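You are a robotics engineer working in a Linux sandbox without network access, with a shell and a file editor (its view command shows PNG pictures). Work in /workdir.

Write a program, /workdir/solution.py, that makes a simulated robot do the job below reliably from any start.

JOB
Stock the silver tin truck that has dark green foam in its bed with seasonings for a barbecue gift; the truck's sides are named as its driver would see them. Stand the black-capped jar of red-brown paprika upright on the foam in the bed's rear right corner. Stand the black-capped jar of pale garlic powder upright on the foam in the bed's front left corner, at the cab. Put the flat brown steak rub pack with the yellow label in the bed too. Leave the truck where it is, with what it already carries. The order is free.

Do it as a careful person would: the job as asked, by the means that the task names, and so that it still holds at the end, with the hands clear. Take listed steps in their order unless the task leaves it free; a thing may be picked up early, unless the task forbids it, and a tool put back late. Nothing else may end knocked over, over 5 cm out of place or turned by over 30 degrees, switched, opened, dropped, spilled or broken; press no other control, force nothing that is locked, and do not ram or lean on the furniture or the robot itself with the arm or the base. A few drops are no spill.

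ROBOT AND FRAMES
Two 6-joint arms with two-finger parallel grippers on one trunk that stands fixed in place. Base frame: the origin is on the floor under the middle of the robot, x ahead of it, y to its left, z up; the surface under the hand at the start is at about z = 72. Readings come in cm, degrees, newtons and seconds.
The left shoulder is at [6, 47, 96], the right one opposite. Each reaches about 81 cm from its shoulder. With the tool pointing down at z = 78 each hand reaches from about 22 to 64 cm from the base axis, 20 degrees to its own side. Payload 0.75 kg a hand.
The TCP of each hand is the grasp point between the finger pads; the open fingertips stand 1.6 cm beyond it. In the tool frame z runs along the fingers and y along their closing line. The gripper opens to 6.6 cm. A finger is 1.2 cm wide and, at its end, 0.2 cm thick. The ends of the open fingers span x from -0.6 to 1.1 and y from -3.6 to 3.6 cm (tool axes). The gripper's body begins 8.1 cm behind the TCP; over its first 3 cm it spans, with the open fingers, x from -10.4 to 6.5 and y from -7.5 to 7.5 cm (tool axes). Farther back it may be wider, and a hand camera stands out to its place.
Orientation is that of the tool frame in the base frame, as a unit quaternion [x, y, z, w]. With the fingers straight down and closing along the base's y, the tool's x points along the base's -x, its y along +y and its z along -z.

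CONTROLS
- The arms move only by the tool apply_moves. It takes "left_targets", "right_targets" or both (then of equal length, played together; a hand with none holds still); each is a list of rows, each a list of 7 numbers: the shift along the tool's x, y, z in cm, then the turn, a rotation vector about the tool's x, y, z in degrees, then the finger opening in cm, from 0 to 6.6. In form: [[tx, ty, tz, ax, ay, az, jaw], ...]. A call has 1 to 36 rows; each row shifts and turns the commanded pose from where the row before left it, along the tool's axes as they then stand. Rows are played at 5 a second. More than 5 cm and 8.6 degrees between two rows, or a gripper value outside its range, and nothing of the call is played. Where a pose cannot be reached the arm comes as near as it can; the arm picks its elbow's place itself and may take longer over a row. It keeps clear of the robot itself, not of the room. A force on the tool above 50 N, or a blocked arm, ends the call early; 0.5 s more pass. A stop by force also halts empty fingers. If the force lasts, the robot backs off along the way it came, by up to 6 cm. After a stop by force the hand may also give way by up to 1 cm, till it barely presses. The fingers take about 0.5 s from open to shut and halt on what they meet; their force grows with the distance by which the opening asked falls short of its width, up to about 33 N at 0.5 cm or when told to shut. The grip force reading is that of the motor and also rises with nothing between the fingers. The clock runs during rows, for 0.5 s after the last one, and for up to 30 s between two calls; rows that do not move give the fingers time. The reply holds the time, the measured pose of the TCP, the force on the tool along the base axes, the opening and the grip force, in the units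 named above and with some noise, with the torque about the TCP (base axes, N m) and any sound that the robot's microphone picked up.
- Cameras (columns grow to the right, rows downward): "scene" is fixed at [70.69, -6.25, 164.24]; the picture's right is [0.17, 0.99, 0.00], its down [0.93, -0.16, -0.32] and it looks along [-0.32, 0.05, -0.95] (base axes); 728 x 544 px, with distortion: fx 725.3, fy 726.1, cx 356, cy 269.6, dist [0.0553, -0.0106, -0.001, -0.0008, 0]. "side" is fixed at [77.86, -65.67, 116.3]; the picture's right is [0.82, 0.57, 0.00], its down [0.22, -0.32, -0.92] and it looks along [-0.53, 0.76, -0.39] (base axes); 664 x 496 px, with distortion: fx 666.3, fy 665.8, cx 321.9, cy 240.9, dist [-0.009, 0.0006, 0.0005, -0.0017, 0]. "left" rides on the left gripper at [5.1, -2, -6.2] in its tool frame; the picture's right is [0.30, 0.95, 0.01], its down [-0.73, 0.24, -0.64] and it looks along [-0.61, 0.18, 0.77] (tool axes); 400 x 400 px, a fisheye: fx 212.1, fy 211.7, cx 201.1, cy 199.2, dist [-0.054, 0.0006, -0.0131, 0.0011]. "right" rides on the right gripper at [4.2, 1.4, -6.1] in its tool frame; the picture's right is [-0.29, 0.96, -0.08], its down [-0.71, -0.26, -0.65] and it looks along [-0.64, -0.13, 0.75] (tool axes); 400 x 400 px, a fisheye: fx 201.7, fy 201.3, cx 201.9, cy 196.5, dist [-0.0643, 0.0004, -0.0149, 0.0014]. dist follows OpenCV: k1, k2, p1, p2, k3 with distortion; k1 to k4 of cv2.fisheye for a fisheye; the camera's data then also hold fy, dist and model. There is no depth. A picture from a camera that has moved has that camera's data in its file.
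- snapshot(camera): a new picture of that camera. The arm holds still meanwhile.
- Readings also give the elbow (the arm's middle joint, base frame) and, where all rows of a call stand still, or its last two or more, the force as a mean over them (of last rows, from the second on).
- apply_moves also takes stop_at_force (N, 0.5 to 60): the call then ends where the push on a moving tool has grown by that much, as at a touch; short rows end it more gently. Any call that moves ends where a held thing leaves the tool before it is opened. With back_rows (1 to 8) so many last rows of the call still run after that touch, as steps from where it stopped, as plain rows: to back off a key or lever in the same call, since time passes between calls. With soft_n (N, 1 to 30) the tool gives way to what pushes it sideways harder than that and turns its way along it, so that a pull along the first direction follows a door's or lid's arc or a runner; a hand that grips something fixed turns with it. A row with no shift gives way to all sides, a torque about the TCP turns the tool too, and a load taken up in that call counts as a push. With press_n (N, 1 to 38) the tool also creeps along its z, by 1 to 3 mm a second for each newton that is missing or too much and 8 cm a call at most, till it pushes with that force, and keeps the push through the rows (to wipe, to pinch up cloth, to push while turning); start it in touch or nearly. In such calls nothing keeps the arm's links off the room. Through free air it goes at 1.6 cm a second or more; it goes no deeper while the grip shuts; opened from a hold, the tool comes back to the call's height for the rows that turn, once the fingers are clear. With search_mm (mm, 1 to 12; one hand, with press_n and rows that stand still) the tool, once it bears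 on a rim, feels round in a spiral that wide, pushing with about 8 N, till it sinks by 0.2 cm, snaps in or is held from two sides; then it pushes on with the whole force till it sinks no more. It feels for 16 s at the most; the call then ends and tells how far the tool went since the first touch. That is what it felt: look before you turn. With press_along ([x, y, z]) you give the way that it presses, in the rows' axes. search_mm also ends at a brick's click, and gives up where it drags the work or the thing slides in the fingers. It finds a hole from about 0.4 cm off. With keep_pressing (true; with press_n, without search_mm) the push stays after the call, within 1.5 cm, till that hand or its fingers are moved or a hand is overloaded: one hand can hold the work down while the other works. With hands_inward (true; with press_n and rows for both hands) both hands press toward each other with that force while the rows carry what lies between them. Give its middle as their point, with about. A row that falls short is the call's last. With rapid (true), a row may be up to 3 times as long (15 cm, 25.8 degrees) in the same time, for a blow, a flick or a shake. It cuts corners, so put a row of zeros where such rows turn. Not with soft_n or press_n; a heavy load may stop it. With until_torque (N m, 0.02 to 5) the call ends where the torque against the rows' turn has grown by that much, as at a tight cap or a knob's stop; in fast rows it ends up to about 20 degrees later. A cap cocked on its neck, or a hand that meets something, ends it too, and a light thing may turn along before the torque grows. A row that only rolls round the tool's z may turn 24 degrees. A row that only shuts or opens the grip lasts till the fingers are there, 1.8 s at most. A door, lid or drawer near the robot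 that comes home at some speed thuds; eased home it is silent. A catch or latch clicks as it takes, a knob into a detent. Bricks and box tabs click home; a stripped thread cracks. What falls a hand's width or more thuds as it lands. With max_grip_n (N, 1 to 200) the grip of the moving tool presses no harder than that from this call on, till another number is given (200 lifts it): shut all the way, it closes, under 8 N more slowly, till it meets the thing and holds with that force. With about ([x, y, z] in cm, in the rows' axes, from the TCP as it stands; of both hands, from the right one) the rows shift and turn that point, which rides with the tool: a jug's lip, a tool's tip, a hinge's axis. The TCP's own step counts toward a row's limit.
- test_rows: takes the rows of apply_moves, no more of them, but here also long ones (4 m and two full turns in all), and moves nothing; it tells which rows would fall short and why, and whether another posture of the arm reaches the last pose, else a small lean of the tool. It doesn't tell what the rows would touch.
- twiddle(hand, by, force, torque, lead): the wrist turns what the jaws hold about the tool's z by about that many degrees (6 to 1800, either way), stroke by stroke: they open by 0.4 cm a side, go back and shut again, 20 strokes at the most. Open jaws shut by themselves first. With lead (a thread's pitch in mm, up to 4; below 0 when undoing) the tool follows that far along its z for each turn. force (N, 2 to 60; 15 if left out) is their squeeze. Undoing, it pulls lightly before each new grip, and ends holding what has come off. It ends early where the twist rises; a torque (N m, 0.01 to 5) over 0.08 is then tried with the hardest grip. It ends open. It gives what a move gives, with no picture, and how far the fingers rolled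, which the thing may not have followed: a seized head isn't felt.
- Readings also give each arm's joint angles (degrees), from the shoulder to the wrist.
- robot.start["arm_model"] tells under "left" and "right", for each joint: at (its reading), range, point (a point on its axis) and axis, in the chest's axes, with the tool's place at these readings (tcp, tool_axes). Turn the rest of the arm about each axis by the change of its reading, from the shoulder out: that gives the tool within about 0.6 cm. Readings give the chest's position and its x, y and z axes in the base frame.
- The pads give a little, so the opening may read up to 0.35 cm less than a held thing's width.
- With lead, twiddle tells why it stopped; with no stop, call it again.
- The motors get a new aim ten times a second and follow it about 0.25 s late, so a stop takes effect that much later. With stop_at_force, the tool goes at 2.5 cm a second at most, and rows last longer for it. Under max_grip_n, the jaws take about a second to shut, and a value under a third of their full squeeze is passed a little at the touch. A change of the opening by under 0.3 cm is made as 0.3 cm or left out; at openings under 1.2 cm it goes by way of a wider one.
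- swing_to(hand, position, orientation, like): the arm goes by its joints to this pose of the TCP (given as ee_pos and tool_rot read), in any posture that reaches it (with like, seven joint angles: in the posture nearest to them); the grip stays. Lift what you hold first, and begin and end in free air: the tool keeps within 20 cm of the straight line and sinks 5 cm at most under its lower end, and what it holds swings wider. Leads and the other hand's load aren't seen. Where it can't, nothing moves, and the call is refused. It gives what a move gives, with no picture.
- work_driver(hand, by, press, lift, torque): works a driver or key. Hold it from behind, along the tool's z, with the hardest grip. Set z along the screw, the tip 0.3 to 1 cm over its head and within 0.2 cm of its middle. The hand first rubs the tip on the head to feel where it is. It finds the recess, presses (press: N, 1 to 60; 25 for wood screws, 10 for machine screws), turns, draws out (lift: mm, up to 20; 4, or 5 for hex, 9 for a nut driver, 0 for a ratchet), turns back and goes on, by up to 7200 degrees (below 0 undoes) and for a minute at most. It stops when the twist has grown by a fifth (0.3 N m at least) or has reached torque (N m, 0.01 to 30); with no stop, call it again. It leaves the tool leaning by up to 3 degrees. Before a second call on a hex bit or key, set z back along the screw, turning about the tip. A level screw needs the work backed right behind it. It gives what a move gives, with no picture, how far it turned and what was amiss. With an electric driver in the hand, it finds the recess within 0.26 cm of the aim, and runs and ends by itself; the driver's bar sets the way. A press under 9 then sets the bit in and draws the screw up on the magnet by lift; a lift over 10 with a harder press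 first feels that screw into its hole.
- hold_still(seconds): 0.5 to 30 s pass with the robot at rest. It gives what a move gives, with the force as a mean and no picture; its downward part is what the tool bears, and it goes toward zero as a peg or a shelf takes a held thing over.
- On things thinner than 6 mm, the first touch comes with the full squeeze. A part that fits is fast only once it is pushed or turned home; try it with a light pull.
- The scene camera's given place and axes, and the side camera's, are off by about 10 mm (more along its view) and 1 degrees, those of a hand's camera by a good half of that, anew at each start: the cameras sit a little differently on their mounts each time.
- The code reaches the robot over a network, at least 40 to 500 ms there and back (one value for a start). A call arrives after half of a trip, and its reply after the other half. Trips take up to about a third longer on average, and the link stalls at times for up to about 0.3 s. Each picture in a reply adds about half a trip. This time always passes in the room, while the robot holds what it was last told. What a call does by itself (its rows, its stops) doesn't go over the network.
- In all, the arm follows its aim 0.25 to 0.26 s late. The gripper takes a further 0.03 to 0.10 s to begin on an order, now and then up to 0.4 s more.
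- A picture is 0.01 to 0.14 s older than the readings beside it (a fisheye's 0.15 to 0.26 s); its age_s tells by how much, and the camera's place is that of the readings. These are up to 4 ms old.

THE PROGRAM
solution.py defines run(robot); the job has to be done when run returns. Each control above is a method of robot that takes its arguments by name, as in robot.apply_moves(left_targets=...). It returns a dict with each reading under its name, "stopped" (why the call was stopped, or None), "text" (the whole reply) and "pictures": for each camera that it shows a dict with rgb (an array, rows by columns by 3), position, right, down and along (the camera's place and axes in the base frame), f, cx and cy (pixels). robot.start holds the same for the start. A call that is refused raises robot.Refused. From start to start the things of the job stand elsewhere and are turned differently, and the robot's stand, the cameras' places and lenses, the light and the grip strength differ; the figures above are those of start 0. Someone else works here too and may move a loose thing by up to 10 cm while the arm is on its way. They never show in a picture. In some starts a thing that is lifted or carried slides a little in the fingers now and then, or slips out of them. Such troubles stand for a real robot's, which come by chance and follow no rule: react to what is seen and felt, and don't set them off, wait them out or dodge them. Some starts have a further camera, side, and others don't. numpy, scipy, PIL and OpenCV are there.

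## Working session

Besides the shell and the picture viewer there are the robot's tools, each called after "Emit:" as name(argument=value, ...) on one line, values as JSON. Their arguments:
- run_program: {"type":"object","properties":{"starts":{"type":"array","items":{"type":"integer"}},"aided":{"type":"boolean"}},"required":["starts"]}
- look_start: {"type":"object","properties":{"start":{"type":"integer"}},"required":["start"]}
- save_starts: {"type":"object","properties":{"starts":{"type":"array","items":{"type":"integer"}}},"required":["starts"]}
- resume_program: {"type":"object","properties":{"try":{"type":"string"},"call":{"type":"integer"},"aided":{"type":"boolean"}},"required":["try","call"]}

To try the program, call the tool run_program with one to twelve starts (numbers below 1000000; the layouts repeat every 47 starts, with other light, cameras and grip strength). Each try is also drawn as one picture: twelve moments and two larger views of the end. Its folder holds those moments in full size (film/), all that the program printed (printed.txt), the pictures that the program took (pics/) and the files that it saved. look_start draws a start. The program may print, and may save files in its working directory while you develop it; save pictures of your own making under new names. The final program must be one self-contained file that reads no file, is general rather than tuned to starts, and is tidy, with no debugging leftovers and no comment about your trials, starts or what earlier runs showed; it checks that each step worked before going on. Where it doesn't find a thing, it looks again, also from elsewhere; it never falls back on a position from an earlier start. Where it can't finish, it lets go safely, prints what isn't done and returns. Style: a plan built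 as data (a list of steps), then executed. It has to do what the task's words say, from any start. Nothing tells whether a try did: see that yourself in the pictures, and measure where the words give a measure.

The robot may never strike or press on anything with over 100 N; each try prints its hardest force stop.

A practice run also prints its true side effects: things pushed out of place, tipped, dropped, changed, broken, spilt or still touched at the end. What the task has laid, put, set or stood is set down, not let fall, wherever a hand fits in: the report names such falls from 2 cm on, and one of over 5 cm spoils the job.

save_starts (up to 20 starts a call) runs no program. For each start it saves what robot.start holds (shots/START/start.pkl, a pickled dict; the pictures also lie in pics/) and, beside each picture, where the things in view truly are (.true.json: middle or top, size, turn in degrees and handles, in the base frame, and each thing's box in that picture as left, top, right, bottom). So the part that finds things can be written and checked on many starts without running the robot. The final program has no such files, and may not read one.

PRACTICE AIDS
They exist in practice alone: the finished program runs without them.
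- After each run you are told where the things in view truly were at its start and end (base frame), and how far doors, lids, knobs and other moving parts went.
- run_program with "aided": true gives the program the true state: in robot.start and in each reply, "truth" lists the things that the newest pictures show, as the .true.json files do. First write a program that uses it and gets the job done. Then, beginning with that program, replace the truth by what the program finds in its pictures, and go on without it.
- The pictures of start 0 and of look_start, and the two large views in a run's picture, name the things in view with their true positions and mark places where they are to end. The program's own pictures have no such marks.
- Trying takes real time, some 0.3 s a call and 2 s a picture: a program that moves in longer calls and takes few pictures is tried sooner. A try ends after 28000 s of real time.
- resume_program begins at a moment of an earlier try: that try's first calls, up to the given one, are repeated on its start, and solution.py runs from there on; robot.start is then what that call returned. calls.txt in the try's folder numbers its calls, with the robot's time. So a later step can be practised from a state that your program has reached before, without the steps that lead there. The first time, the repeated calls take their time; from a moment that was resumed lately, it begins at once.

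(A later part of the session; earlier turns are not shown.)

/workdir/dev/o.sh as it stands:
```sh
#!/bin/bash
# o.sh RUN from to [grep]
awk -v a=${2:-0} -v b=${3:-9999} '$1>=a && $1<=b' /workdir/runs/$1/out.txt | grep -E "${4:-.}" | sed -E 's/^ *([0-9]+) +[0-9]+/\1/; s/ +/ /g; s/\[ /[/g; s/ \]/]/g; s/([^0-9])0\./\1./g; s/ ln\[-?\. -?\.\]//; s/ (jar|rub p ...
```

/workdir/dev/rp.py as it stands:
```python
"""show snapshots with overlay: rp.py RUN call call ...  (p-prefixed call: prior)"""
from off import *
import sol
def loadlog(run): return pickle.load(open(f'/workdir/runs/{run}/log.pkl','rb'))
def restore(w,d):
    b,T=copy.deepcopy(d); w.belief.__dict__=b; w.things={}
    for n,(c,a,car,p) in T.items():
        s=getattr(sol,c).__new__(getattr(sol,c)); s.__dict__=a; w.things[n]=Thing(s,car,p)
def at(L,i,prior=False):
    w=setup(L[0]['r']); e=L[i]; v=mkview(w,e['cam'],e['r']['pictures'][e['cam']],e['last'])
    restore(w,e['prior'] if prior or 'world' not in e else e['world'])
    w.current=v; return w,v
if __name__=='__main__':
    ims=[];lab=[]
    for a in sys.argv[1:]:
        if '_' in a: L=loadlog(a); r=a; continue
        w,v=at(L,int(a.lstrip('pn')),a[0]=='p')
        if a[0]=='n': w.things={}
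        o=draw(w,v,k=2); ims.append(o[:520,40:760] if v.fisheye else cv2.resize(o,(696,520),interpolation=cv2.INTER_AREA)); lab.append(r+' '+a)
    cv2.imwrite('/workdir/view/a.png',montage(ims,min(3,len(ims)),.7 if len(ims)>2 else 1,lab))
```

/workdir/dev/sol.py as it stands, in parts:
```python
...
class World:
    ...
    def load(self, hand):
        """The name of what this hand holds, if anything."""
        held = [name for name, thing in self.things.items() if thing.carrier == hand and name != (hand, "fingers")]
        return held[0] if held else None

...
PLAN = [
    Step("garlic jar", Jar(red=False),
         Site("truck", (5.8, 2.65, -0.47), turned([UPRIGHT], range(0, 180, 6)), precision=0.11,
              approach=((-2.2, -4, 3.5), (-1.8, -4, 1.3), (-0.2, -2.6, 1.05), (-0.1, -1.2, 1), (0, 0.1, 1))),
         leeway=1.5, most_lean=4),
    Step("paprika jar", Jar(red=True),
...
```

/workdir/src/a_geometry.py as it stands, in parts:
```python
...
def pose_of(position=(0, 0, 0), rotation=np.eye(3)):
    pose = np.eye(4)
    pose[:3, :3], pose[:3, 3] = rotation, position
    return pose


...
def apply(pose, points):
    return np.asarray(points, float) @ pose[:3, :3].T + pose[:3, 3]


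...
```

Emit:
run_program(starts=[11,3,7,13,24,26], aided=true)

```text
start 11: the program ran to its end; ended at 802 s after 312 calls; force stops 9, the hardest at 50 N; side effects: steak rub on the floor; steak rub was dropped, not set down; picture: runs/019_start11/film.png
truly, at the start (base frame, cm): paprika jar middle [45.8, -23.6, 77.2], turned 12.0 degrees; truck bed's rear right corner top [48.5, 15.6, 77.0], turned -71.0 degrees; garlic jar middle [36.9, 25.6, 77.2], turned -80.0 degrees; truck bed's front left corner top [56.9, 6.9, 76.8], turned -71.0 degrees; steak rub pack middle [39.8, -13.6, 77.2], turned 114.0 degrees; gift truck bed top [52.5, 11.5, 77.3], turned -71.0 degrees; jar cap middle [36.9, 25.6, 81.1], turned -80.0 degrees; jar cap middle [45.8, -23.6, 81.2], turned 12.0 degrees; gift truck rear right wheel middle [44.8, 13.5, 75.2], turned to 0.0 degrees (shut 0.0, open 360.0); lemon candy bar middle [55.1, 15.2, 79.8], turned 31.0 degrees; cocoa candy bar middle [55.6, 13.5, 79.8], turned 31.0 degrees; floral foam block middle [52.5, 11.5, 75.8], turned -71.0 degrees; paper shred tuft middle [54.7, 18.0, 77.8]; paper shred tuft middle [58.6, 10.4, 79.4]; gift truck rear left wheel middle [57.3, 17.8, 75.2], turned to 0.0 degrees (shut 0.0, open 360.0); tin gift truck middle [54.2, 6.5, 79.0], turned -71.0 degrees
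truly, at the end (base frame, cm): paprika jar middle [48.8, 15.0, 81.5], turned 83.0 degrees; truck bed's rear right corner top [48.7, 15.0, 77.0], turned -71.0 degrees; garlic jar middle [57.1, 6.2, 81.2], turned -61.0 degrees; truck bed's front left corner top [57.1, 6.2, 76.8], turned -71.0 degrees; steak rub pack middle [-7.6, 42.8, 1.3], turned -169.0 degrees; gift truck bed top [52.7, 10.8, 77.3], turned -71.0 degrees; wooden heart middle [55.1, -40.7, 73.0], turned -69.0 degrees; mint candy bar middle [50.0, -32.5, 73.3], turned -93.0 degrees; wooden heart middle [61.0, -44.2, 73.0], turned -93.0 degrees; glue gun switch middle [68.7, -56.4, 82.0], slid to 0.0 (shut 0.0, open 0.9); jar cap middle [48.7, 15.1, 85.4], turned 83.0 degrees; hot glue stick middle [70.2, -55.7, 81.0], turned 56.0 degrees; hot glue gun middle [68.0, -56.8, 77.8], turned 29.0 degrees; glue gun trigger middle [68.1, -56.8, 76.2], turned to -0.0 degrees (shut 0.0, open 26.0); paper shred tuft middle [57.3, -23.5, 73.7]; glue gun board middle [64.7, -58.8, 72.9], turned -89.0 degrees
truly, parts that move: gift truck rear right wheel turns from 0 (shut) to 360 (open) degrees: 0 at the start, 0 to 18.9 on the way, 16.9 at the end; gift truck rear left wheel turns from 0 (shut) to 360 (open) degrees: 0 at the start, 0 to 18.9 on the way, 16.9 at the end; glue gun trigger turns from 0 (shut) to 26 (open) degrees: -0 at the start, -0 to -0 on the way, -0 at the end; gift truck front left wheel turns from 0 (shut) to 360 (open) degrees: 0 at the start, 0 to 16.9 on the way, 16.9 at the end; gift truck front right wheel turns from 0 (shut) to 360 (open) degrees: 0 at the start, 0 to 16.9 on the way, 16.9 at the end; glue gun switch slides from 0 (shut) to 9 (open) mm: 0 at the start, 0 to 0 on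 the way, 0 at the end
Setback: the left arm was stopped (stopped in row 3 (left hand): the force on the tool passed its limit at 50 N (the readings are from after the stop); the commanded pose is now the measured one).
Setback: the left arm was stopped (stopped in row 3 (left hand): the force on the tool passed its limit at 50 N (the readings are from after the stop); the commanded pose is now the measured one).
Setback: the left arm was stopped (stopped in row 3 (left hand): the force on the tool passed its limit at 50 N (the readings are from after the stop); the commanded pose is now the measured one).
Setback: the left arm was stopped (stopped in row 3 (left hand): the force on the tool passed its limit at 50 N (the readings are from after the stop); the commanded pose is now the measured one).
Setback: the left arm was stopped (stopped in row 3 (left hand): the force on the tool passed its limit at 50 N (the readings are from after the stop); the commanded pose is now the measured one).
Setback: the left arm was stopped (stopped in row 3 (left hand): the force on the tool passed its limit at 50 N (the readings are from after the stop); the commanded pose is now the measured one).
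Setback: the left arm was stopped (stopped in row 3 (left hand): the force on the tool passed its limit at 50 N (the readings are from after the stop); the commanded pose is now the measured one).
Setback: the left arm was stopped (stopped in row 3 (left hand): the force on the tool passed its limit at 50 N (the readings are from after the stop); the commanded pose is now the measured one).
Setback: the left arm was stopped (stopped in row 3 (left hand): the force on the tool passed its limit at 50 N (the readings are from after the stop); the commanded pose is now the measured one).
Setback: the left arm was stopped (stopped in row 3 (left hand): the held thing left the tool; the commanded pose is now the measured one).
Not done: the steak rub pack is not in its place.

start 3: the program ran to its end; ended at 459 s after 189 calls; force stops 0; side effects: none; picture: runs/019_start3/film.png
truly, at the start (base frame, cm): paprika jar middle [46.2, -22.9, 76.6], turned -74.0 degrees; truck bed's rear right corner top [45.4, 9.2, 76.5], turned -88.0 degrees; garlic jar middle [39.1, 19.1, 76.7], turned -137.0 degrees; truck bed's front left corner top [51.0, -1.7, 76.3], turned -88.0 degrees; steak rub pack middle [34.7, -17.1, 76.6], turned 21.0 degrees; gift truck bed top [48.1, 4.0, 76.8], turned -88.0 degrees; jar cap middle [39.1, 19.1, 80.7], turned -137.0 degrees; gift truck rear right wheel middle [41.2, 8.2, 74.7], turned to 0.0 degrees (shut 0.0, open 360.0); lemon candy bar middle [51.6, 6.9, 79.3], turned 25.0 degrees; cocoa candy bar middle [51.7, 5.1, 79.3], turned 25.0 degrees; floral foam block middle [48.1, 4.0, 75.3], turned -88.0 degrees; jar cap middle [46.2, -22.9, 80.5], turned -74.0 degrees; paper shred tuft middle [52.1, 9.8, 77.3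]; paper shred tuft middle [53.6, 1.2, 78.9]; gift truck front right wheel middle [42.0, -11.1, 74.7], turned to 0.0 degrees (shut 0.0, open 360.0); gift truck rear left wheel middle [54.6, 8.7, 74.7], turned to 0.0 degrees (shut 0.0, open 360.0)
truly, at the end (base frame, cm): paprika jar middle [45.4, 10.0, 80.9], turned -107.0 degrees; truck bed's rear right corner top [45.4, 9.5, 76.5], turned -88.0 degrees; garlic jar middle [51.0, -1.5, 80.8], turned -122.0 degrees; truck bed's front left corner top [51.0, -1.4, 76.3], turned -88.0 degrees; steak rub pack middle [45.9, 2.2, 81.2], turned 40.0 degrees; gift truck bed top [48.0, 4.3, 76.8], turned -88.0 degrees; box lid middle [55.8, 59.5, 81.3], turned -72.0 degrees; wooden heart middle [46.3, -47.5, 72.5], turned -74.0 degrees; mint candy bar middle [50.4, -38.6, 72.8], turned -86.0 degrees; hot glue stick middle [62.8, -45.3, 77.7], turned 144.0 degrees; hot glue stick middle [63.2, -47.6, 77.7], turned -126.0 degrees; hot glue stick middle [65.2, -44.9, 77.7], turned 54.0 degrees; wooden heart middle [56.6, -54.1, 72.5], turned -148.0 degrees; hot glue stick middle [65.6, -47.2, 77.7], turned -36.0 degrees; paper shred tuft middle [53.7, -30.1, 73.1]; glue gun switch middle [64.0, -63.9, 81.6], slid to 0.0 (shut 0.0, open 0.9)
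truly, parts that move: gift truck rear right wheel turns from 0 (shut) to 360 (open) degrees: 0 at the start, -6.6 to 0 on the way, -5.7 at the end; gift truck front right wheel turns from 0 (shut) to 360 (open) degrees: 0 at the start, -5.7 to 0 on the way, -5.7 at the end; gift truck rear left wheel turns from 0 (shut) to 360 (open) degrees: 0 at the start, -6.6 to 0 on the way, -5.7 at the end; gift truck front left wheel turns from 0 (shut) to 360 (open) degrees: 0 at the start, -5.6 to 0 on the way, -5.6 at the end; glue gun switch slides from 0 (shut) to 9 (open) mm: 0 at the start, 0 to 0 on the way, 0 at the end

start 7: the program ran to its end; ended at 971 s after 404 calls; force stops 0; side effects: shred was pushed out of place; picture: runs/019_start7/film.png
truly, at the start (base frame, cm): paprika jar middle [38.3, -16.7, 77.2], turned 154.0 degrees; truck bed's rear right corner top [41.2, 12.4, 76.7], turned -84.0 degrees; garlic jar middle [28.5, 35.5, 76.9], turned 56.0 degrees; truck bed's front left corner top [47.4, 1.9, 76.5], turned -84.0 degrees; steak rub pack middle [29.0, -18.0, 76.6], turned 174.0 degrees; gift truck bed top [44.2, 7.4, 77.0], turned -84.0 degrees; lemon candy bar middle [47.5, 10.5, 79.5], turned 12.0 degrees; cocoa candy bar middle [47.7, 8.7, 79.5], turned 12.0 degrees; paper shred tuft middle [47.8, 13.4, 77.4]; gift truck rear right wheel middle [37.1, 11.1, 74.8], turned to 0.0 degrees (shut 0.0, open 360.0); jar cap middle [28.5, 35.5, 80.8], turned 56.0 degrees; jar cap middle [38.3, -16.7, 81.4], turned 154.0 degrees; paper shred tuft middle [49.9, 5.0, 79.1]; floral foam block middle [44.2, 7.4, 75.5], turned -84.0 degrees; gift truck rear left wheel middle [50.4, 12.5, 74.8], turned to 0.0 degrees (shut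 0.0, open 360.0); gift truck front right wheel middle [39.1, -8.0, 74.8], turned to 0.0 degrees (shut 0.0, open 360.0)
truly, at the end (base frame, cm): paprika jar middle [41.6, 10.1, 81.4], turned -150.0 degrees; truck bed's rear right corner top [41.6, 9.8, 76.7], turned -84.0 degrees; garlic jar middle [47.8, -0.7, 81.0], turned 101.0 degrees; truck bed's front left corner top [47.8, -0.8, 76.5], turned -84.0 degrees; steak rub pack middle [42.7, 2.6, 81.2], turned -143.0 degrees; gift truck bed top [44.5, 4.8, 76.9], turned -84.0 degrees; box lid middle [40.1, 66.7, 81.2], turned -32.0 degrees; wooden heart middle [46.9, -47.1, 72.7], turned -48.0 degrees; stick-on gift bow middle [47.3, 54.8, 73.4], turned -42.0 degrees; mint candy bar middle [50.9, -36.9, 73.0], turned -44.0 degrees; gift box middle [40.1, 66.7, 76.8], turned -32.0 degrees; glue gun switch middle [65.5, -56.2, 81.8], slid to 0.0 (shut 0.0, open 0.9); wooden heart middle [57.6, -46.5, 72.7], turned -95.0 degrees; foil heart bag middle [58.4, 44.2, 73.5], turned -4.0 degrees; hot glue stick middle [65.2, -41.6, 77.8], turned 178.0 degrees; hot glue stick middle [66.9, -55.3, 80.7], turned 60.0 degrees
truly, parts that move: gift truck rear right wheel turns from 0 (shut) to 360 (open) degrees: 0 at the start, 0 to 83.4 on the way, 61.9 at the end; gift truck rear left wheel turns from 0 (shut) to 360 (open) degrees: 0 at the start, 0 to 83.6 on the way, 62 at the end; gift truck front right wheel turns from 0 (shut) to 360 (open) degrees: 0 at the start, 0 to 84.1 on the way, 61 at the end; glue gun switch slides from 0 (shut) to 9 (open) mm: 0 at the start, 0 to 0 on the way, 0 at the end; gift truck front left wheel turns from 0 (shut) to 360 (open) degrees: 0 at the start, 0 to 84.4 on the way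, 61.2 at the end
Setback: the held thing left the tool.
Setback: the held thing left the tool.
Setback: the held thing left the tool.

start 13: the program ran to its end; ended at 1091 s after 424 calls; force stops 1, the hardest at 50 N; side effects: paprika jar tipped; picture: runs/019_start13/film.png
truly, at the start (base frame, cm): paprika jar middle [42.2, -25.4, 75.5], turned 172.0 degrees; truck bed's rear right corner top [52.1, 13.3, 75.5], turned -109.0 degrees; garlic jar middle [38.4, 25.0, 75.7], turned 139.0 degrees; truck bed's front left corner top [53.4, 1.2, 75.4], turned -109.0 degrees; steak rub pack middle [26.1, -15.7, 75.7], turned -117.0 degrees; gift truck bed top [52.7, 7.6, 75.8], turned -109.0 degrees; jar cap middle [38.4, 25.0, 79.7], turned 139.0 degrees; gift truck rear right wheel middle [47.9, 13.8, 73.7], turned to -0.0 degrees (shut 0.0, open 360.0); jar cap middle [42.2, -25.4, 79.2], turned 172.0 degrees; lemon candy bar middle [57.0, 8.9, 78.3], turned -16.0 degrees; cocoa candy bar middle [56.4, 7.3, 78.3], turned -16.0 degrees; gift truck front right wheel middle [41.7, -4.2, 73.7], turned to -0.0 degrees (shut 0.0, open 360.0); floral foam block middle [52.7, 7.6, 74.4], turned -109.0 degrees; tin gift truck middle [51.0, 2.5, 77.6], turned -109.0 degrees; paper shred tuft middle [58.7, 11.4, 76.3]; paper shred tuft middle [56.8, 3.0, 78.0]
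truly, at the end (base frame, cm): paprika jar middle [48.7, 6.4, 77.7], turned -14.0 degrees; truck bed's rear right corner top [51.4, 11.3, 75.5], turned -109.0 degrees; garlic jar middle [52.6, -0.8, 79.8], turned 65.0 degrees; truck bed's front left corner top [52.6, -0.8, 75.3], turned -109.0 degrees; steak rub pack middle [35.8, 5.1, 73.0], turned -132.0 degrees; gift truck bed top [52.0, 5.5, 75.8], turned -109.0 degrees; wooden heart middle [46.2, -48.3, 71.5], turned -34.0 degrees; mint candy bar middle [46.9, -34.8, 71.9], turned -116.0 degrees; glue gun switch middle [61.2, -59.8, 80.6], slid to 0.0 (shut 0.0, open 0.9); wooden heart middle [54.2, -47.2, 71.5], turned -91.0 degrees; hot glue stick middle [62.7, -43.6, 76.7], turned -150.0 degrees; hot glue stick middle [62.8, -59.1, 79.5], turned 52.0 degrees; hot glue stick middle [63.3, -41.4, 76.7], turned 121.0 degrees; hot glue stick middle [65.0, -44.2, 76.7], turned -59.0 degrees; hot glue gun middle [60.5, -60.2, 76.3], turned 26.0 degrees; hot glue stick middle [65.6, -42.0, 76.7], turned 30.0 degrees
truly, parts that move: gift truck rear right wheel turns from 0 (shut) to 360 (open) degrees: -0 at the start, -0 to 51.4 on the way, 50.5 at the end; gift truck front right wheel turns from 0 (shut) to 360 (open) degrees: -0 at the start, -0 to 50.5 on the way, 50.5 at the end; glue gun switch slides from 0 (shut) to 9 (open) mm: 0 at the start, 0 to 0 on the way, 0 at the end; gift truck rear left wheel turns from 0 (shut) to 360 (open) degrees: -0 at the start, -0 to 51.8 on the way, 51.8 at the end; gift truck front left wheel turns from 0 (shut) to 360 (open) degrees: -0 at the start, -0 to 5.6 on the way, 5.6 at the end
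Setback: the held thing left the tool.
Setback: the paprika jar did not stay where it was put.
Setback: no hand can take the paprika jar.
Setback: no hand can take the paprika jar.
Setback: no hand can take the paprika jar.
Setback: the left arm was stopped (stopped in row 4 (left hand): the force on the tool passed its limit at 50 N (the readings are from after the stop); the commanded pose is now the measured one).
Setback: the steak rub pack did not stay where it was put.
Setback: no hand can take the steak rub pack.
Setback: no hand can take the steak rub pack.
Setback: no hand can take the steak rub pack.
Setback: no hand can take the steak rub pack.
Not done: the paprika jar is not in its place.
Not done: the steak rub pack is not in its place.

start 24: the program ran to its end; ended at 600 s after 226 calls; force stops 0; side effects: none; picture: runs/019_start24/film.png
truly, at the start (base frame, cm): paprika jar middle [38.8, -17.7, 75.3], turned 148.0 degrees; truck bed's rear right corner top [44.3, 10.1, 75.0], turned -89.0 degrees; garlic jar middle [34.1, 32.3, 75.2], turned 21.0 degrees; truck bed's front left corner top [49.5, -0.4, 74.9], turned -89.0 degrees; steak rub pack middle [24.1, -17.9, 75.1], turned 88.0 degrees; gift truck bed top [46.8, 5.1, 75.3], turned -89.0 degrees; jar cap middle [38.8, -17.7, 79.3], turned 148.0 degrees; jar cap middle [34.1, 32.3, 79.0], turned 21.0 degrees; gift truck front right wheel middle [40.7, -9.3, 73.3], turned to 0.0 degrees (shut 0.0, open 360.0); tin gift truck middle [46.9, -0.1, 77.0], turned -89.0 degrees; lemon candy bar middle [50.2, 7.8, 77.8], turned -23.0 degrees; gift truck rear right wheel middle [40.2, 9.2, 73.3], turned to 0.0 degrees (shut 0.0, open 360.0); paper shred tuft middle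 [50.8, 10.5, 75.8]; cocoa candy bar middle [50.3, 6.1, 77.8], turned -13.0 degrees; gift truck front left wheel middle [53.6, -9.0, 73.3], turned to 0.0 degrees (shut 0.0, open 360.0); paper shred tuft middle [52.0, 2.3, 77.4]
truly, at the end (base frame, cm): paprika jar middle [44.2, 10.8, 79.5], turned -130.0 degrees; truck bed's rear right corner top [44.3, 10.3, 75.0], turned -88.0 degrees; garlic jar middle [49.5, -0.2, 79.2], turned -84.0 degrees; truck bed's front left corner top [49.5, -0.2, 74.8], turned -88.0 degrees; steak rub pack middle [44.4, 3.0, 79.5], turned 150.0 degrees; gift truck bed top [46.8, 5.3, 75.3], turned -89.0 degrees; box lid middle [53.8, 59.9, 79.5], turned -98.0 degrees; stick-on gift bow middle [49.0, 44.5, 71.9], turned -75.0 degrees; wooden heart middle [43.9, -49.0, 71.2], turned -52.0 degrees; wooden heart middle [49.0, -43.5, 71.2], turned -53.0 degrees; hot glue stick middle [59.4, -42.1, 76.2], turned -133.0 degrees; hot glue stick middle [59.3, -39.9, 76.2], turned 137.0 degrees; mint candy bar middle [47.1, -34.3, 71.5], turned -40.0 degrees; gift box middle [53.8, 59.9, 75.2], turned -98.0 degrees; hot glue stick middle [61.7, -42.1, 76.2], turned -43.0 degrees; hot glue stick middle [61.6, -39.8, 76.2], turned 47.0 degrees
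truly, parts that move: gift truck front right wheel turns from 0 (shut) to 360 (open) degrees: 0 at the start, -5.7 to 0 on the way, -5.7 at the end; gift truck rear right wheel turns from 0 (shut) to 360 (open) degrees: 0 at the start, -5.7 to 0 on the way, -5.7 at the end; gift truck front left wheel turns from 0 (shut) to 360 (open) degrees: 0 at the start, -5.7 to 0 on the way, -5.7 at the end; glue gun trigger turns from 0 (shut) to 26 (open) degrees: -0 at the start, -0 to -0 on the way, -0 at the end; glue gun switch slides from 0 (shut) to 8 (open) mm: 0 at the start, 0 to 0 on the way, 0 at the end; gift truck rear left wheel turns from 0 (shut) to 360 (open) degrees: 0 at the start, -5.7 to 0 on the way, -5.7 at the end

start 26: the program ran to its end; ended at 677 s after 270 calls; force stops 0; side effects: none; picture: runs/019_start26/film.png
truly, at the start (base frame, cm): paprika jar middle [44.0, -29.7, 77.3], turned -177.0 degrees; truck bed's rear right corner top [51.6, 1.1, 77.4], turned -96.0 degrees; garlic jar middle [47.5, 12.6, 77.6], turned -71.0 degrees; truck bed's front left corner top [55.5, -10.7, 77.2], turned -96.0 degrees; steak rub pack middle [38.0, -23.6, 77.7], turned -42.0 degrees; gift truck bed top [53.4, -4.5, 77.7], turned -96.0 degrees; jar cap middle [44.0, -29.7, 81.1], turned -177.0 degrees; gift truck front right wheel middle [45.0, -18.7, 75.5], turned to 0.0 degrees (shut 0.0, open 360.0); tin gift truck middle [52.8, -9.9, 79.5], turned -96.0 degrees; jar cap middle [47.5, 12.6, 81.6], turned -71.0 degrees; paper shred tuft middle [53.7, -37.2, 74.0]; paper shred tuft middle [56.8, -7.6, 78.3]; gift truck rear right wheel middle [47.2, 0.7, 75.5], turned to 0.0 degrees (shut 0.0, open 360.0); mint candy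 bar middle [47.5, -47.8, 73.7], turned -148.0 degrees; cocoa candy bar middle [57.2, -4.0, 80.2], turned -71.0 degrees; floral foam block middle [53.4, -4.5, 76.2], turned -96.0 degrees
truly, at the end (base frame, cm): paprika jar middle [51.6, 1.6, 81.7], turned 159.0 degrees; truck bed's rear right corner top [51.6, 1.4, 77.4], turned -97.0 degrees; garlic jar middle [55.4, -10.5, 81.7], turned -83.0 degrees; truck bed's front left corner top [55.5, -10.4, 77.2], turned -97.0 degrees; steak rub pack middle [51.0, -6.3, 82.3], turned 24.0 degrees; gift truck bed top [53.5, -4.2, 77.7], turned -96.0 degrees; mint candy bar middle [47.5, -47.8, 73.7], turned -148.0 degrees; paper shred tuft middle [53.7, -37.2, 74.0]; wooden heart middle [49.7, -59.6, 73.3], turned -89.0 degrees; cherry candy bar middle [58.4, -47.1, 73.7], turned -91.0 degrees; wooden heart middle [55.3, -54.7, 73.3], turned -137.0 degrees; hot glue stick middle [60.7, -59.4, 78.6], turned 142.0 degrees; hot glue stick middle [60.9, -61.8, 78.6], turned -129.0 degrees; hot glue stick middle [63.1, -59.2, 78.6], turned 51.0 degrees; hot glue stick middle [63.4, -61.5, 78.6], turned -38.0 degrees; glue stick glass middle [62.0, -60.5, 75.9], turned -59.0 degrees
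truly, parts that move: gift truck front right wheel turns from 0 (shut) to 360 (open) degrees: 0 at the start, -5.9 to 0 on the way, -5.9 at the end; gift truck rear right wheel turns from 0 (shut) to 360 (open) degrees: 0 at the start, -11.1 to 0 on the way, -6.2 at the end; gift truck rear left wheel turns from 0 (shut) to 360 (open) degrees: 0 at the start, -10.1 to 0 on the way, -5.3 at the end; gift truck front left wheel turns from 0 (shut) to 360 (open) degrees: 0 at the start, -5.5 to 0 on the way, -5.5 at the end
Setback: the held thing left the tool.
```

```bash
cd /workdir/dev && grep -h -E 'faults' ../runs/019*/out.txt; W=130 ./o.sh 019_start11 0 999 | grep -v -E 'trk tru' | sed -n '/pick steak/,$p' | head -32; W=130 ./o.sh 019_start11 0 999 'pat (gar|pap)' | grep -E '\[.*\[.*\['
```

```text
  0    0 faults gar:mid pap:slide ste:slide
  0    0 faults gar:slide pap:mid ste:slide
  0    0 faults gar:slide pap:slide ste:slide
  0    0 faults gar:mid pap:slide ste:slide
  0    0 faults gar:slide pap:slide ste:mid
  0    0 faults gar:mid pap:mid ste:mid
170 > pick steak
175 trk ste l .55 [.55 .55 .55] est[18.8 -20.23 -4.54] ln0 err[-.07 -.09 .06] tilt0 low-4.6
176 settle [1. 1.4 -1.7]
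177 trk ste l .49 [.49 .53 .54] est[18.78 -20.23 -4.54] ln0 err[-.09 -.08 .06] tilt0 low-4.6
178 settle [-.6 -. 1.]
179 trk ste l .59 [.59 .57 .57] est[18.84 -20.14 -4.55] ln0 err[-.03 -. .05] tilt0 low-4.6
180 settle [-.5 -1.6 1.1]
184 pat ste .89 [. .4 .1 .2 .4 -3.] est[18.8 -20.09 -2.81] ln2 err[-.11 .04 -.02] tilt2 low-2.8
184 > put_down left
188 pat ste .17 [1.1 -. -.6 .1 3.6 -1.] est[2.5 -2.22 8.08] ln0 err[-.14 -.37 3.38] tilt13 low4.4
188 trk ste l .00 [. . .] est[2.5 -2.22 8.08] ln0 err[-.14 -.37 3.38] tilt13 low4.4
189 settle [.8 -.6 -.8]
190 pat ste .15 [.1 . -.1 .2 7. .4] est[2.34 -2.37 3.61] ln0 err[-.01 -.28 3.31] tilt12 low.0
190 trk ste l .00 [. . .] est[2.34 -2.37 3.61] ln0 err[-.01 -.28 3.31] tilt12 low.0
194 !! the left arm was stopped (stopped in row 3 (left hand): the force on the tool passed its limit at 50 N (the readings are fr
195 > put_down left
199 pat ste .21 [-.2 -.1 .1 .3 6. 1.1] est[3.48 -24.07 3.45] ln0 err[.11 -.07 3.55] tilt10 low-.4
199 trk ste l .00 [. . .] est[3.48 -24.07 3.45] ln0 err[.11 -.07 3.55] tilt10 low-.4
200 settle [-9.5 6. -21.7] [-10.8 4.5 -21.2] [-10.7 3.7 -21.2] [-.5 1. -2.5]
201 pat ste .21 [-.1 -.2 -.2 .6 -.6 2.2] est[3.45 -24.11 -.78] ln0 err[.12 .09 3.52] tilt9 low-4.6
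201 trk ste l .00 [. . .] est[3.45 -24.11 -.78] ln0 err[.12 .09 3.52] tilt9 low-4.6
205 !! the left arm was stopped (stopped in row 3 (left hand): the force on the tool passed its limit at 50 N (the readings are fr
206 > put_down left
210 pat ste .13 [-.2 -. -. .2 .7 .1] est[3.4 -24.07 3.51] ln0 err[.81 .63 3.21] tilt8 low.2
210 trk ste l .00 [. .22 .25] est[3.4 -24.07 3.51] ln0 err[.81 .63 3.21] tilt8 low.2
211 settle [-10.6 7.3 -21.3] [-11.7 6. -21.1] [-13.4 5.9 -20.2] [-. .5 1.3]
212 pat ste .20 [.2 . .2 .5 .5 3.8] est[3.35 -24.15 -1.15] ln0 err[.57 .7 3.35] tilt5 low-4.6
212 trk ste l .00 [. .32 .09] est[3.35 -24.15 -1.15] ln0 err[.57 .7 3.35] tilt5 low-4.6
216 !! the left arm was stopped (stopped in row 3 (left hand): the force on the tool passed its limit at 50 N (the readings are fr
217 > put_down left
221 pat ste .18 [.2 -. .1 .1 .5 4.5] est[3.44 -24.11 3.67] ln0 err[.75 .71 3.27] tilt7 low.3
221 trk ste l .00 [. .29 .] est[3.44 -24.11 3.67] ln0 err[.75 .71 3.27] tilt7 low.3
126 pat pap .96 [-.1 . -.1 .2 -.4 -.3] est[30.35 -17.74 -2.5] ln0 err[.1 .06 .] tilt1 low-2.5
156 pat pap .91 [. .1 -.1 -. -. .2] est[3.14 -23.93 -2.67] ln0 err[-.14 .01 .13] tilt0 low-2.8
170 pat pap .46 [-. .1 -. -1.6 -.4 .8] est[-5.24 -2.28 -.07] ln3 err[-.12 -.12 .23] tilt2 low-.4
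```

```bash
cd /workdir/dev && W=120 ./o.sh 019_start13 0 999 'FAULT|pat|!!|insp|let_go' | sed -n '4,$p' | head -60
```

```text
81 pat gar .88 [.6 -.2 .7 .4 -.3 -.2] est[-11.91 -18.82 -3.54] ln1 err[-.12 .1 -.09] tilt1 low-3.5
81 FAULT slide garlic 7.71
87 pat gar .77 est[3.65 -1.5 6.84] ln1 err[-.06 -.17 -.01] tilt1 low6.8
91 pat gar .83 est[3.52 -1.42 2.86] ln0 err[. -.1 .01] tilt0 low2.8
93 pat gar .87 est[3.94 -1.24 1.05] ln0 err[-.07 -.09 .] tilt0 low1.0
95 pat gar .87 est[5.58 .09 .63] ln0 err[.04 -.12 -.12] tilt0 low.7
97 pat gar .87 est[5.85 1.43 .4] ln0 err[.04 -.13 -.05] tilt0 low.5
99 pat gar .87 est[5.76 2.62 .6] ln0 err[.03 -.1 -.05] tilt0 low.7
101 pat gar .86 est[5.59 2.82 1.19] ln0 err[.03 -.03 -.16] tilt0 low1.3
104 pat gar .85 est[5.96 2.7 -.58] ln0 err[.18 .06 -.13] tilt1 low-.5
104 > let_go left truck
108 pat gar .81 est[5.74 2.7 -.6] ln1 err[-.06 .11 -.15] tilt0 low-.5
123 pat pap .91 [-.1 .1 .1 .4 .3 -.5] est[34. 1.06 -2.59] ln0 err[-.36 .31 -.09] tilt2 low-2.5
123 FAULT mid paprika 8.45
124 !! the held thing left the tool
125 > let_go right
143 insp pap r 1.21 [1.19 1.21 1.18 1.19] est[30.66 4.82 -2.71] ln90 err[-.38 .3 -.11] tilt90 low-5.2 [-7. -5.]
157 pat pap .90 est[30.64 4.76 -.99] ln90 err[-.48 .42 -.13] tilt90 low-3.5
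161 pat pap .91 est[16.66 -21.37 5.56] ln90 err[-.28 .35 -.15] tilt89 low3.1
163 pat pap .92 est[16.5 -21.07 .92] ln90 err[-.35 .35 -.17] tilt89 low-1.6
165 pat pap .92 est[16.74 -21.16 -1.27] ln90 err[-.35 .4 -.2] tilt90 low-3.8
169 pat pap .87 est[16.84 -21.16 -2.71] ln91 err[-.26 .38 -.15] tilt90 low-5.2
169 > let_go right table
173 pat pap .74 [.1 -.1 . -.7 -.2 -1.6] est[16.77 -21.18 -2.77] ln90 err[-.29 .28 -.16] tilt90 low-5.3
191 pat pap .71 [-. -.1 -. -.3 -.2 .1] est[16.65 -21.47 -.87] ln90 err[-.36 .23 -.08] tilt90 low-3.4
195 pat pap .37 [-.1 .1 -.1 .1 -.3 -1.3] est[-5.16 -2.53 7.25] ln1 err[-.1 .11 .05] tilt1 low7.2
197 pat pap .50 [-.1 .1 -. .4 .8 .3] est[-5.09 -2.36 3.32] ln1 err[-.14 -.04 -.08] tilt0 low3.4
199 pat pap .30 est[-5.03 -2.39 1.43] ln1 err[-.1 .05 -.07] tilt1 low1.5
202 pat pap .45 [-.7 -. .5 -.6 14.1 -.9] est[-3.26 -2.56 -.92] ln14 err[.79 -.24 -.85] tilt0 low-.2
203 pat pap .57 est[-3.19 -2.63 -.95] ln14 err[.86 -.29 -.88] tilt0 low-.2
206 pat pap .44 est[-5.19 -2.35 1.32] ln1 err[.55 -.1 -1.18] tilt15 low1.9
209 pat pap .48 est[-4.94 -2.3 -.26] ln1 err[.59 -.11 -1.16] tilt16 low.4
209 > let_go left truck
213 pat pap .41 [-.1 -.2 . 1.7 -.3 .6] est[-4.93 -2.29 -.22] ln1 err[-5.14 .26 2.08] tilt89 low-.4
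218 insp pap l .00 [. . . .] est[-4.93 -2.29 -.22] ln1 err[-5.14 .26 2.08] tilt89 low-.4 [-7. -5.]
218 !! the paprika did not stay where it was put
233 insp pap l .28 [.27 .28 .25 .25] est[-3.9 -3.4 -.2] ln93 err[.13 -.47 -2.3] tilt89 low-.4 [-7. -5.]
233 !! no hand can take the paprika
250 insp pap r .00 [. . . .] est[10.09 7.24 2.] ln90 err[8.45 5.9 .1] tilt89 low-.4 [-7. -5.]
258 insp pap r .00 [. . . .] est[10.08 7.24 2.] ln90 err[8.44 5.9 .1] tilt89 low-.4 [-7. -5.]
268 insp pap l .45 [. . .52 .] est[-3.43 -1.79 .87] ln89 err[.62 .81 -.96] tilt89 low-.4 [-7. -5.]
268 !! no hand can take the paprika
285 insp pap r .00 [. . . .] est[10.05 7.08 2.] ln90 err[8.42 5.74 .1] tilt89 low-.4 [-7. -5.]
296 insp pap l .30 [.3 .25 .18 .18] est[-3.69 -2.48 1.57] ln93 err[.34 .4 -.53] tilt89 low-.4 [-7. -5.]
296 !! no hand can take the paprika
310 pat ste .93 [.1 .1 -. .6 .1 .4] est[30.12 -18.05 -3.19] ln1 err[-.04 .07 -.09] tilt1 low-3.1
310 FAULT slide steak 8.29
317 pat ste .21 [-. -. . .4 -4.5 .5] est[2.46 -2.3 7.86] ln0 err[.15 .09 1.06] tilt8 low6.6
327 pat ste .61 [.7 -. .2 -.9 7.2 1.6] est[2.83 -3.14 3.72] ln6 err[1.22 .02 -.01] tilt7 low3.5
330 pat ste .30 [-.6 -. .1 1.9 -2.2 -1.1] est[2.22 -1.95 1.77] ln1 err[1.2 .1 -1.83] tilt16 low3.3
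332 !! the left arm was stopped (stopped in row 4 (left hand): the force on the tool passed its limit at 50 N (the readi
338 pat ste .23 [-.1 -. -.3 1. -10.4 .2] est[11.98 -17.71 3.28] ln0 err[-.13 -.08 -1.92] tilt17 low4.9
340 pat ste .33 [-.8 . .1 4. -1.9 1.] est[11.92 -17.72 -1.05] ln0 err[-.05 -.13 -1.95] tilt17 low.5
342 pat ste .24 [-.1 . .1 1.9 -10.5 .7] est[11.92 -17.42 -3.02] ln0 err[-.08 -.12 -1.92] tilt17 low-1.4
345 pat ste .30 [-.7 . .1 1.6 -5.6 .6] est[11.75 -17.81 -4.99] ln0 err[-.14 -.11 -1.99] tilt17 low-3.4
345 > let_go left table
349 pat ste .34 [. -. -. .1 1.4 .] est[11.75 -17.81 -4.99] ln0 err[6.11 -2.61 2.21] tilt90 low-4.5
355 insp ste l .00 [. . . .] est[11.75 -17.81 -4.99] ln0 err[6.11 -2.61 2.21] tilt90 low-4.5 [-3. 1.]
355 !! the steak did not stay where it was put
370 insp ste l 1.66 [1.66 1.65 1.67 1.65] est[9.59 -16.88 -3.01] ln90 err[-.12 .01 -.21] tilt90 low-4.5 [-4. 1.]
```

```bash
cd /workdir/dev && for s in 24 26; do W=120 ./o.sh 019_start$s 0 999 'FAULT|pat|trk (ste|gar|pap)' | grep -A3 'FAULT slide' | grep -v '^--'; done; OMP_NUM_THREADS=1 python3 rp.py 019_start11 184 188 199 019_start13 310 317 338
```

```text
92 FAULT slide garlic 8.27
98 pat gar .70 [.8 .1 2.5 -. .7 -6.3] est[3.35 -1.93 4.14] ln3 err[.22 -.01 -.22] tilt1 low4.3
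100 pat gar .86 est[3.33 -1.29 2.96] ln0 err[.16 -.04 -.29] tilt2 low3.2
102 pat gar .86 est[3.87 -1.53 .96] ln0 err[.16 -.06 -.29] tilt2 low1.2
137 FAULT slide paprika 8.02
143 pat pap .69 [.7 -. 1.1 -.1 .2 -.3] est[-5.27 -2.32 7.22] ln1 err[-.27 .13 -.13] tilt1 low7.3
146 pat pap .72 est[-4.94 -2.39 2.85] ln0 err[.08 .23 -.1] tilt1 low3.0
148 pat pap .73 est[-5.01 -2.52 1.34] ln1 err[.09 .21 -.11] tilt1 low1.5
188 FAULT slide steak 8.01
195 pat ste .62 [1. . 1. -.3 -.4 1.6] est[2.14 -2.35 6.85] ln1 err[.39 .23 -.51] tilt2 low7.3
197 pat ste .72 est[2.21 -2.06 3.37] ln1 err[.1 .37 -.58] tilt2 low3.9
199 pat ste .70 est[2.26 -2.31 1.44] ln0 err[.12 .34 -.61] tilt2 low2.0
187 FAULT slide paprika 7.96
193 pat pap .69 [.3 . .7 .2 .4 .] est[-5.41 -2.65 7.59] ln1 err[.08 -.01 -.11] tilt0 low7.7
202 pat pap .79 est[-5.37 -2.61 3.4] ln0 err[-.02 .06 -.1] tilt1 low3.5
204 pat pap .83 est[-5.34 -2.5 1.02] ln0 err[. -.01 -.18] tilt1 low1.1
225 FAULT slide steak 8.01
231 pat ste .38 [-. .3 .1 -.4 -4.9 .] est[2.71 -2.24 8.72] ln1 err[-.1 .38 .27] tilt1 low8.4
231 trk ste r .00 [. .17 .23] est[2.71 -2.24 8.72] ln1 err[-.1 .38 .27] tilt1 low8.4
233 pat ste .12 [. .3 . 2. -5.6 .4] est[2.59 -2.55 3.5] ln1 err[-.11 .39 .25] tilt1 low3.2
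```

View /workdir/view/a.png

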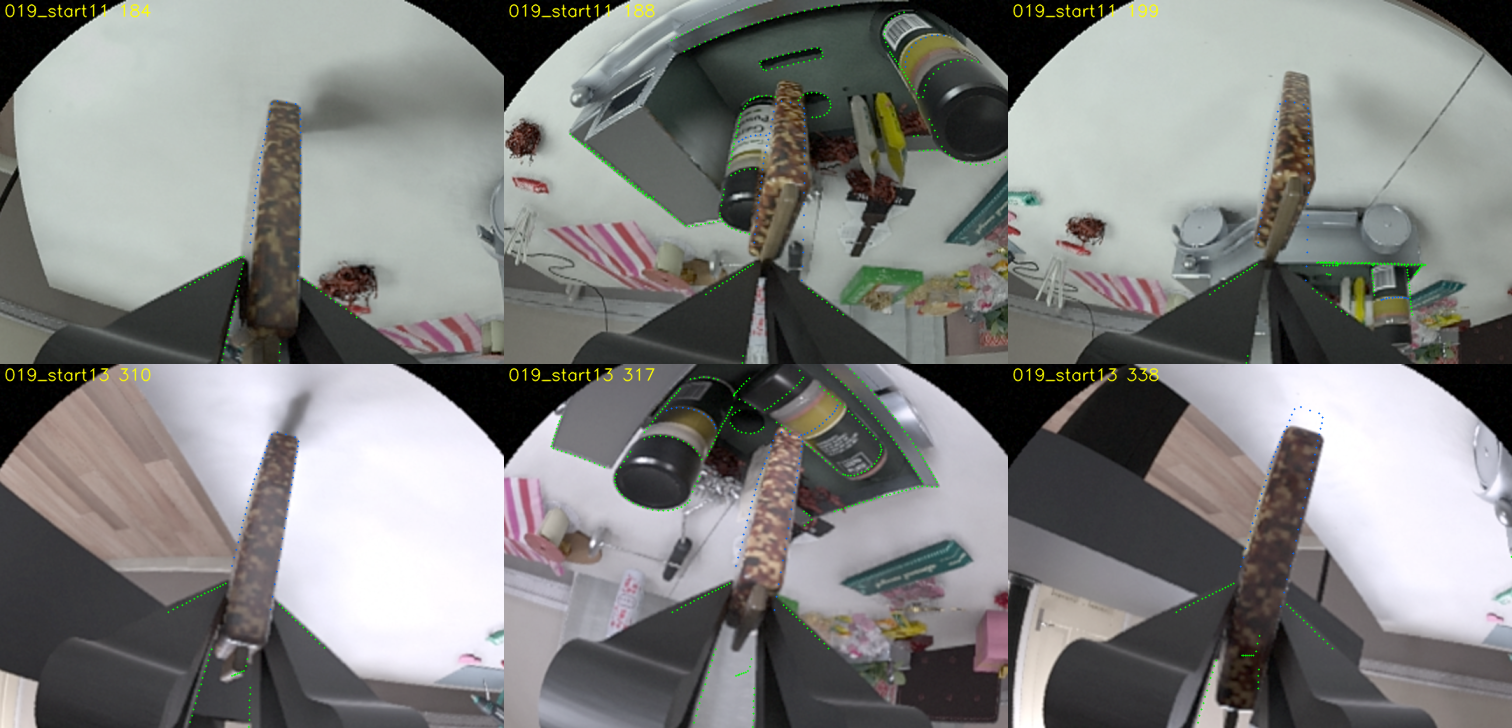

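```bash
cd /workdir/dev && cat > sl.py <<'E'
from rp import *
import glob
for f in [f for p in sys.argv[1:] for f in sorted(glob.glob(f'../runs/{p}*/log.pkl'))]:
    L=pickle.load(open(f,'rb')); o=[]; prev=None; fl=[int(l.split()[0]) for l in open(f[:-7]+'out.txt') if 'FAULT' in l]
    for i,e in enumerate(L):
        if e.get('kind')!='go': continue
        r=e['r']; k=[k for k in e['k'] if 'targets' in k][0]; h=k[:-8]
        if e['k'][k][-1][6]>0 or r[h+'_opening']<.1: prev=None; continue
        if r[h+'_gripper_force']<5: o.append(f'{i}:weak')
        T=pose_of(r[h+'_ee_pos'],Rotation.from_quat(r[h+'_tool_rot']).as_matrix())
        ts=[t for t in r.get('truth',[]) if t['name'] in [s.name for s in PLAN]]
        if not ts: continue
        t=min(ts,key=lambda t:np.linalg.norm(T[:3,3]-t['centre'])) if prev is None else next((t for t in ts if t['name']==prev[0]),None)
        if t is None: continue
        c=apply(np.linalg.inv(T),t['centre'])
        if prev and np.linalg.norm(c-prev[1])>.45 and not any(0<=i-j<7 for j in fl): o.append(f"{i}:{t['name'][:3]}{(c-prev[1]).round(1)}")
        prev=t['name'],c
    if o: print(f[8:-8],*o[:5])
E
OMP_NUM_THREADS=1 python3 sl.py 01
```

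```text
010_start0 86:gar[-0.2 -0.4 -0. ] 183:pap[-0.5  0.3 -0.4] 188:pap[ 0.3 -0.5  0.5] 295:pap[-0.9  0.5  0.1]
010_start1 88:gar[-0.8 -0.7 -0. ] 206:pap[-0.4  0.   0.3]
010_start8 90:gar[-0.8  0.2 -0.1] 104:gar[ 1.  -0.5  0.3] 476:ste[-0.3  0.3 -0.2]
011_start0 112:gar[-0.2  0.4 -0.3] 154:pap[-0.5  0.3 -0.4] 159:pap[ 0.4 -0.5  0.5] 234:pap[-0.3  0.5  0. ] 261:ste[-0.3 -0.   0.3]
011_start1 88:gar[-1.3 -0.4 -0.8] 135:pap[-0.5  0.   0.4]
011_start3 88:gar[ 0.4 -0.2 -0.2]
011_start8 88:gar[-0.8  0.1 -0.2]
014_start16 83:gar[ 1.1 -0.1 -0.3] 117:pap[ 0.7 -0.5  0.6] 145:ste[ 0.4 -0.5  0.5]
014_start19 146:pap[ 0.1  0.5 -0.1] 170:ste[0.1 0.1 0.5]
014_start32 82:gar[-1.3  0.2  0.2] 121:pap[-0.4  0.1 -0.2] 149:ste[ 0.  -0.5  0.4]
014_start4 88:gar[-0.4 -0.3 -0.1] 129:pap[-0.2  0.5 -0.8] 157:ste[ 0.6 -0.3  0.1]
014_start9 86:gar[1.  0.  0.1] 149:pap[-0.4  0.2  0.1] 177:ste[-1.1  0.2 -0. ]
016_start11 138:gar[0.1 0.6 0.1] 139:gar[ 0.1  1.4 -1.8] 173:gar[-0.4 -0.6 -0.5] 241:pap[0.  0.5 0. ] 242:pap[ 0.4 -0.2 -0.2]
016_start114 155:weak
016_start17 217:pap[ 0.1 -0.8 -0.1]
016_start21 82:weak 146:pap[-0.6 -0.   0.1] 147:pap[-1.  -0.2  0.9]
016_start27 86:weak 162:pap[-0.2 -0.6 -0.7] 227:ste[ 0.3 -0.7  0.7]
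016_start6 121:gar[-0.9  1.  -0.2] 158:gar[-0.1  0.7  0. ] 676:ste[ 1.1 -0.7  0.3]
019_start11 83:gar[ 0.1  0.5 -0.1] 84:gar[-0.7 -0.2  0.1] 127:pap[-0.1  0.5  0.1] 128:pap[ 0.5 -0.2 -0.2] 158:pap[ 0.3 -0.3 -0.4]
019_start13 80:weak 193:pap[-0.5  0.6  0.2] 194:pap[-0.7 -0.2  0. ] 319:ste[ 0.3  0.  -0.5] 328:ste[-0.6 -0.3 -1.3]
019_start7 125:gar[ 0.6 -0.9 -2.4] 263:pap[-0.1 -0.5 -0. ] 264:pap[-0.  -1.5  1.6] 340:ste[-0.6 -1.3  1.8]
```

```bash
cd /workdir/dev && W=120 ./o.sh 019_start7 0 270 'FAULT|pat|!!|insp|let_go|grip gar [0-9i]' | sed -n '7,$p' | head -42
```

```text
85 !! the held thing left the tool
86 > let_go left
110 insp gar l 1.60 [1.6 1.56 1.17 .97] est[-26.78 -6.94 -2.68] ln90 err[.24 . -.08] tilt90 low-5.3 [. -.]
110 grip gar ideal 1.47 right -55 7.71 4.21
123 pat gar .96 [.2 . -. -.1 .2 .1] est[-26.78 -6.98 -.57] ln90 err[.22 -.03 -.16] tilt89 low-3.2
127 pat gar .78 est[5.81 -14.09 3.45] ln0 err[.07 .17 -.05] tilt0 low3.5
130 pat gar .79 est[5.81 -14.17 -1.37] ln0 err[.1 .2 -.07] tilt1 low-1.3
132 pat gar .79 est[5.76 -14.3 -3.2] ln0 err[.06 .19 -.1] tilt1 low-3.2
135 pat gar .78 est[6.13 -14.01 -4.68] ln0 err[.06 .19 -.08] tilt0 low-4.6
135 > let_go left table
139 pat gar .71 est[6.14 -14.04 -4.69] ln1 err[.06 .14 -.09] tilt0 low-4.6
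139 grip gar ideal .07 left 25 8.13 4.21
152 pat gar .89 est[6.08 -14.08 -2.34] ln0 err[-.09 .06 .06] tilt0 low-2.4
156 pat gar .77 est[3.4 -1.4 7.36] ln1 err[-.13 -. .16] tilt1 low7.2
158 pat gar .76 est[3.62 -1.28 3.12] ln0 err[-.16 .04 .22] tilt0 low2.9
160 pat gar .74 est[4.04 -1.36 .88] ln1 err[-.17 -.04 .28] tilt1 low.6
162 pat gar .66 est[5.57 .13 .59] ln0 err[-.21 -.08 .28] tilt0 low.2
164 pat gar .68 est[5.74 1.48 .41] ln0 err[-.27 -.08 .31] tilt1 low.0
166 pat gar .70 est[5.87 2.7 .5] ln0 err[-.06 -.09 .3] tilt1 low.2
168 pat gar .72 est[5.77 2.78 1.64] ln1 err[-.18 -.17 .24] tilt1 low1.3
174 pat gar .69 est[6.26 2.7 -.02] ln1 err[.28 -.09 .38] tilt0 low-.4
175 pat gar .70 est[5.71 2.62 -.01] ln1 err[-.28 -.17 .39] tilt0 low-.4
178 pat gar .72 est[5.87 2.67 1.62] ln0 err[-.27 -.23 .42] tilt1 low1.2
181 pat gar .69 est[6.24 2.65 -.02] ln1 err[.24 -.15 .38] tilt0 low-.4
182 pat gar .69 est[5.71 2.59 -.01] ln1 err[-.3 -.23 .39] tilt0 low-.4
185 pat gar .71 est[6.01 2.71 1.6] ln2 err[.04 -.24 .3] tilt1 low1.3
188 pat gar .65 est[6.28 2.59 -.11] ln1 err[.4 -.23 .39] tilt0 low-.5
189 pat gar .65 est[5.69 2.52 -.1] ln1 err[-.19 -.29 .4] tilt0 low-.5
192 pat gar .71 est[5.82 2.7 1.66] ln0 err[-.33 -.36 .46] tilt1 low1.2
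199 pat gar .66 est[6.24 2.48 -.1] ln1 err[.26 -.2 .3] tilt0 low-.5
200 pat gar .66 est[5.71 2.44 -.1] ln1 err[-.28 -.24 .29] tilt0 low-.5
203 pat gar .72 est[5.85 2.81 1.67] ln0 err[-.31 -.27 .37] tilt1 low1.2
207 pat gar .66 est[6.59 2.59 -.09] ln2 err[.59 -.11 .41] tilt2 low-.6
207 > let_go left truck
211 pat gar .55 est[5.71 2.59 -.08] ln2 err[-.22 -.09 .42] tilt1 low-.6
227 pat pap .93 [. .1 . .2 -.1 -.3] est[20.38 -8.57 -2.46] ln0 err[-.09 -.08 .04] tilt1 low-2.6
227 FAULT mid paprika 8.09
228 !! the held thing left the tool
229 > let_go right
247 insp pap r .74 [.74 .72 .74 .72] est[27.03 -2.39 -2.53] ln90 err[-.1 .16 -.13] tilt90 low-5.0 [6. 8.]
262 pat pap .94 [-. -. . -.1 -.4 -.1] est[27.08 -2.58 -.63] ln89 err[-.09 .04 .03] tilt89 low-3.3
265 pat pap .74 est[-5.05 -2.83 8.38] ln1 err[-.12 -.29 -.22] tilt0 low8.6
```

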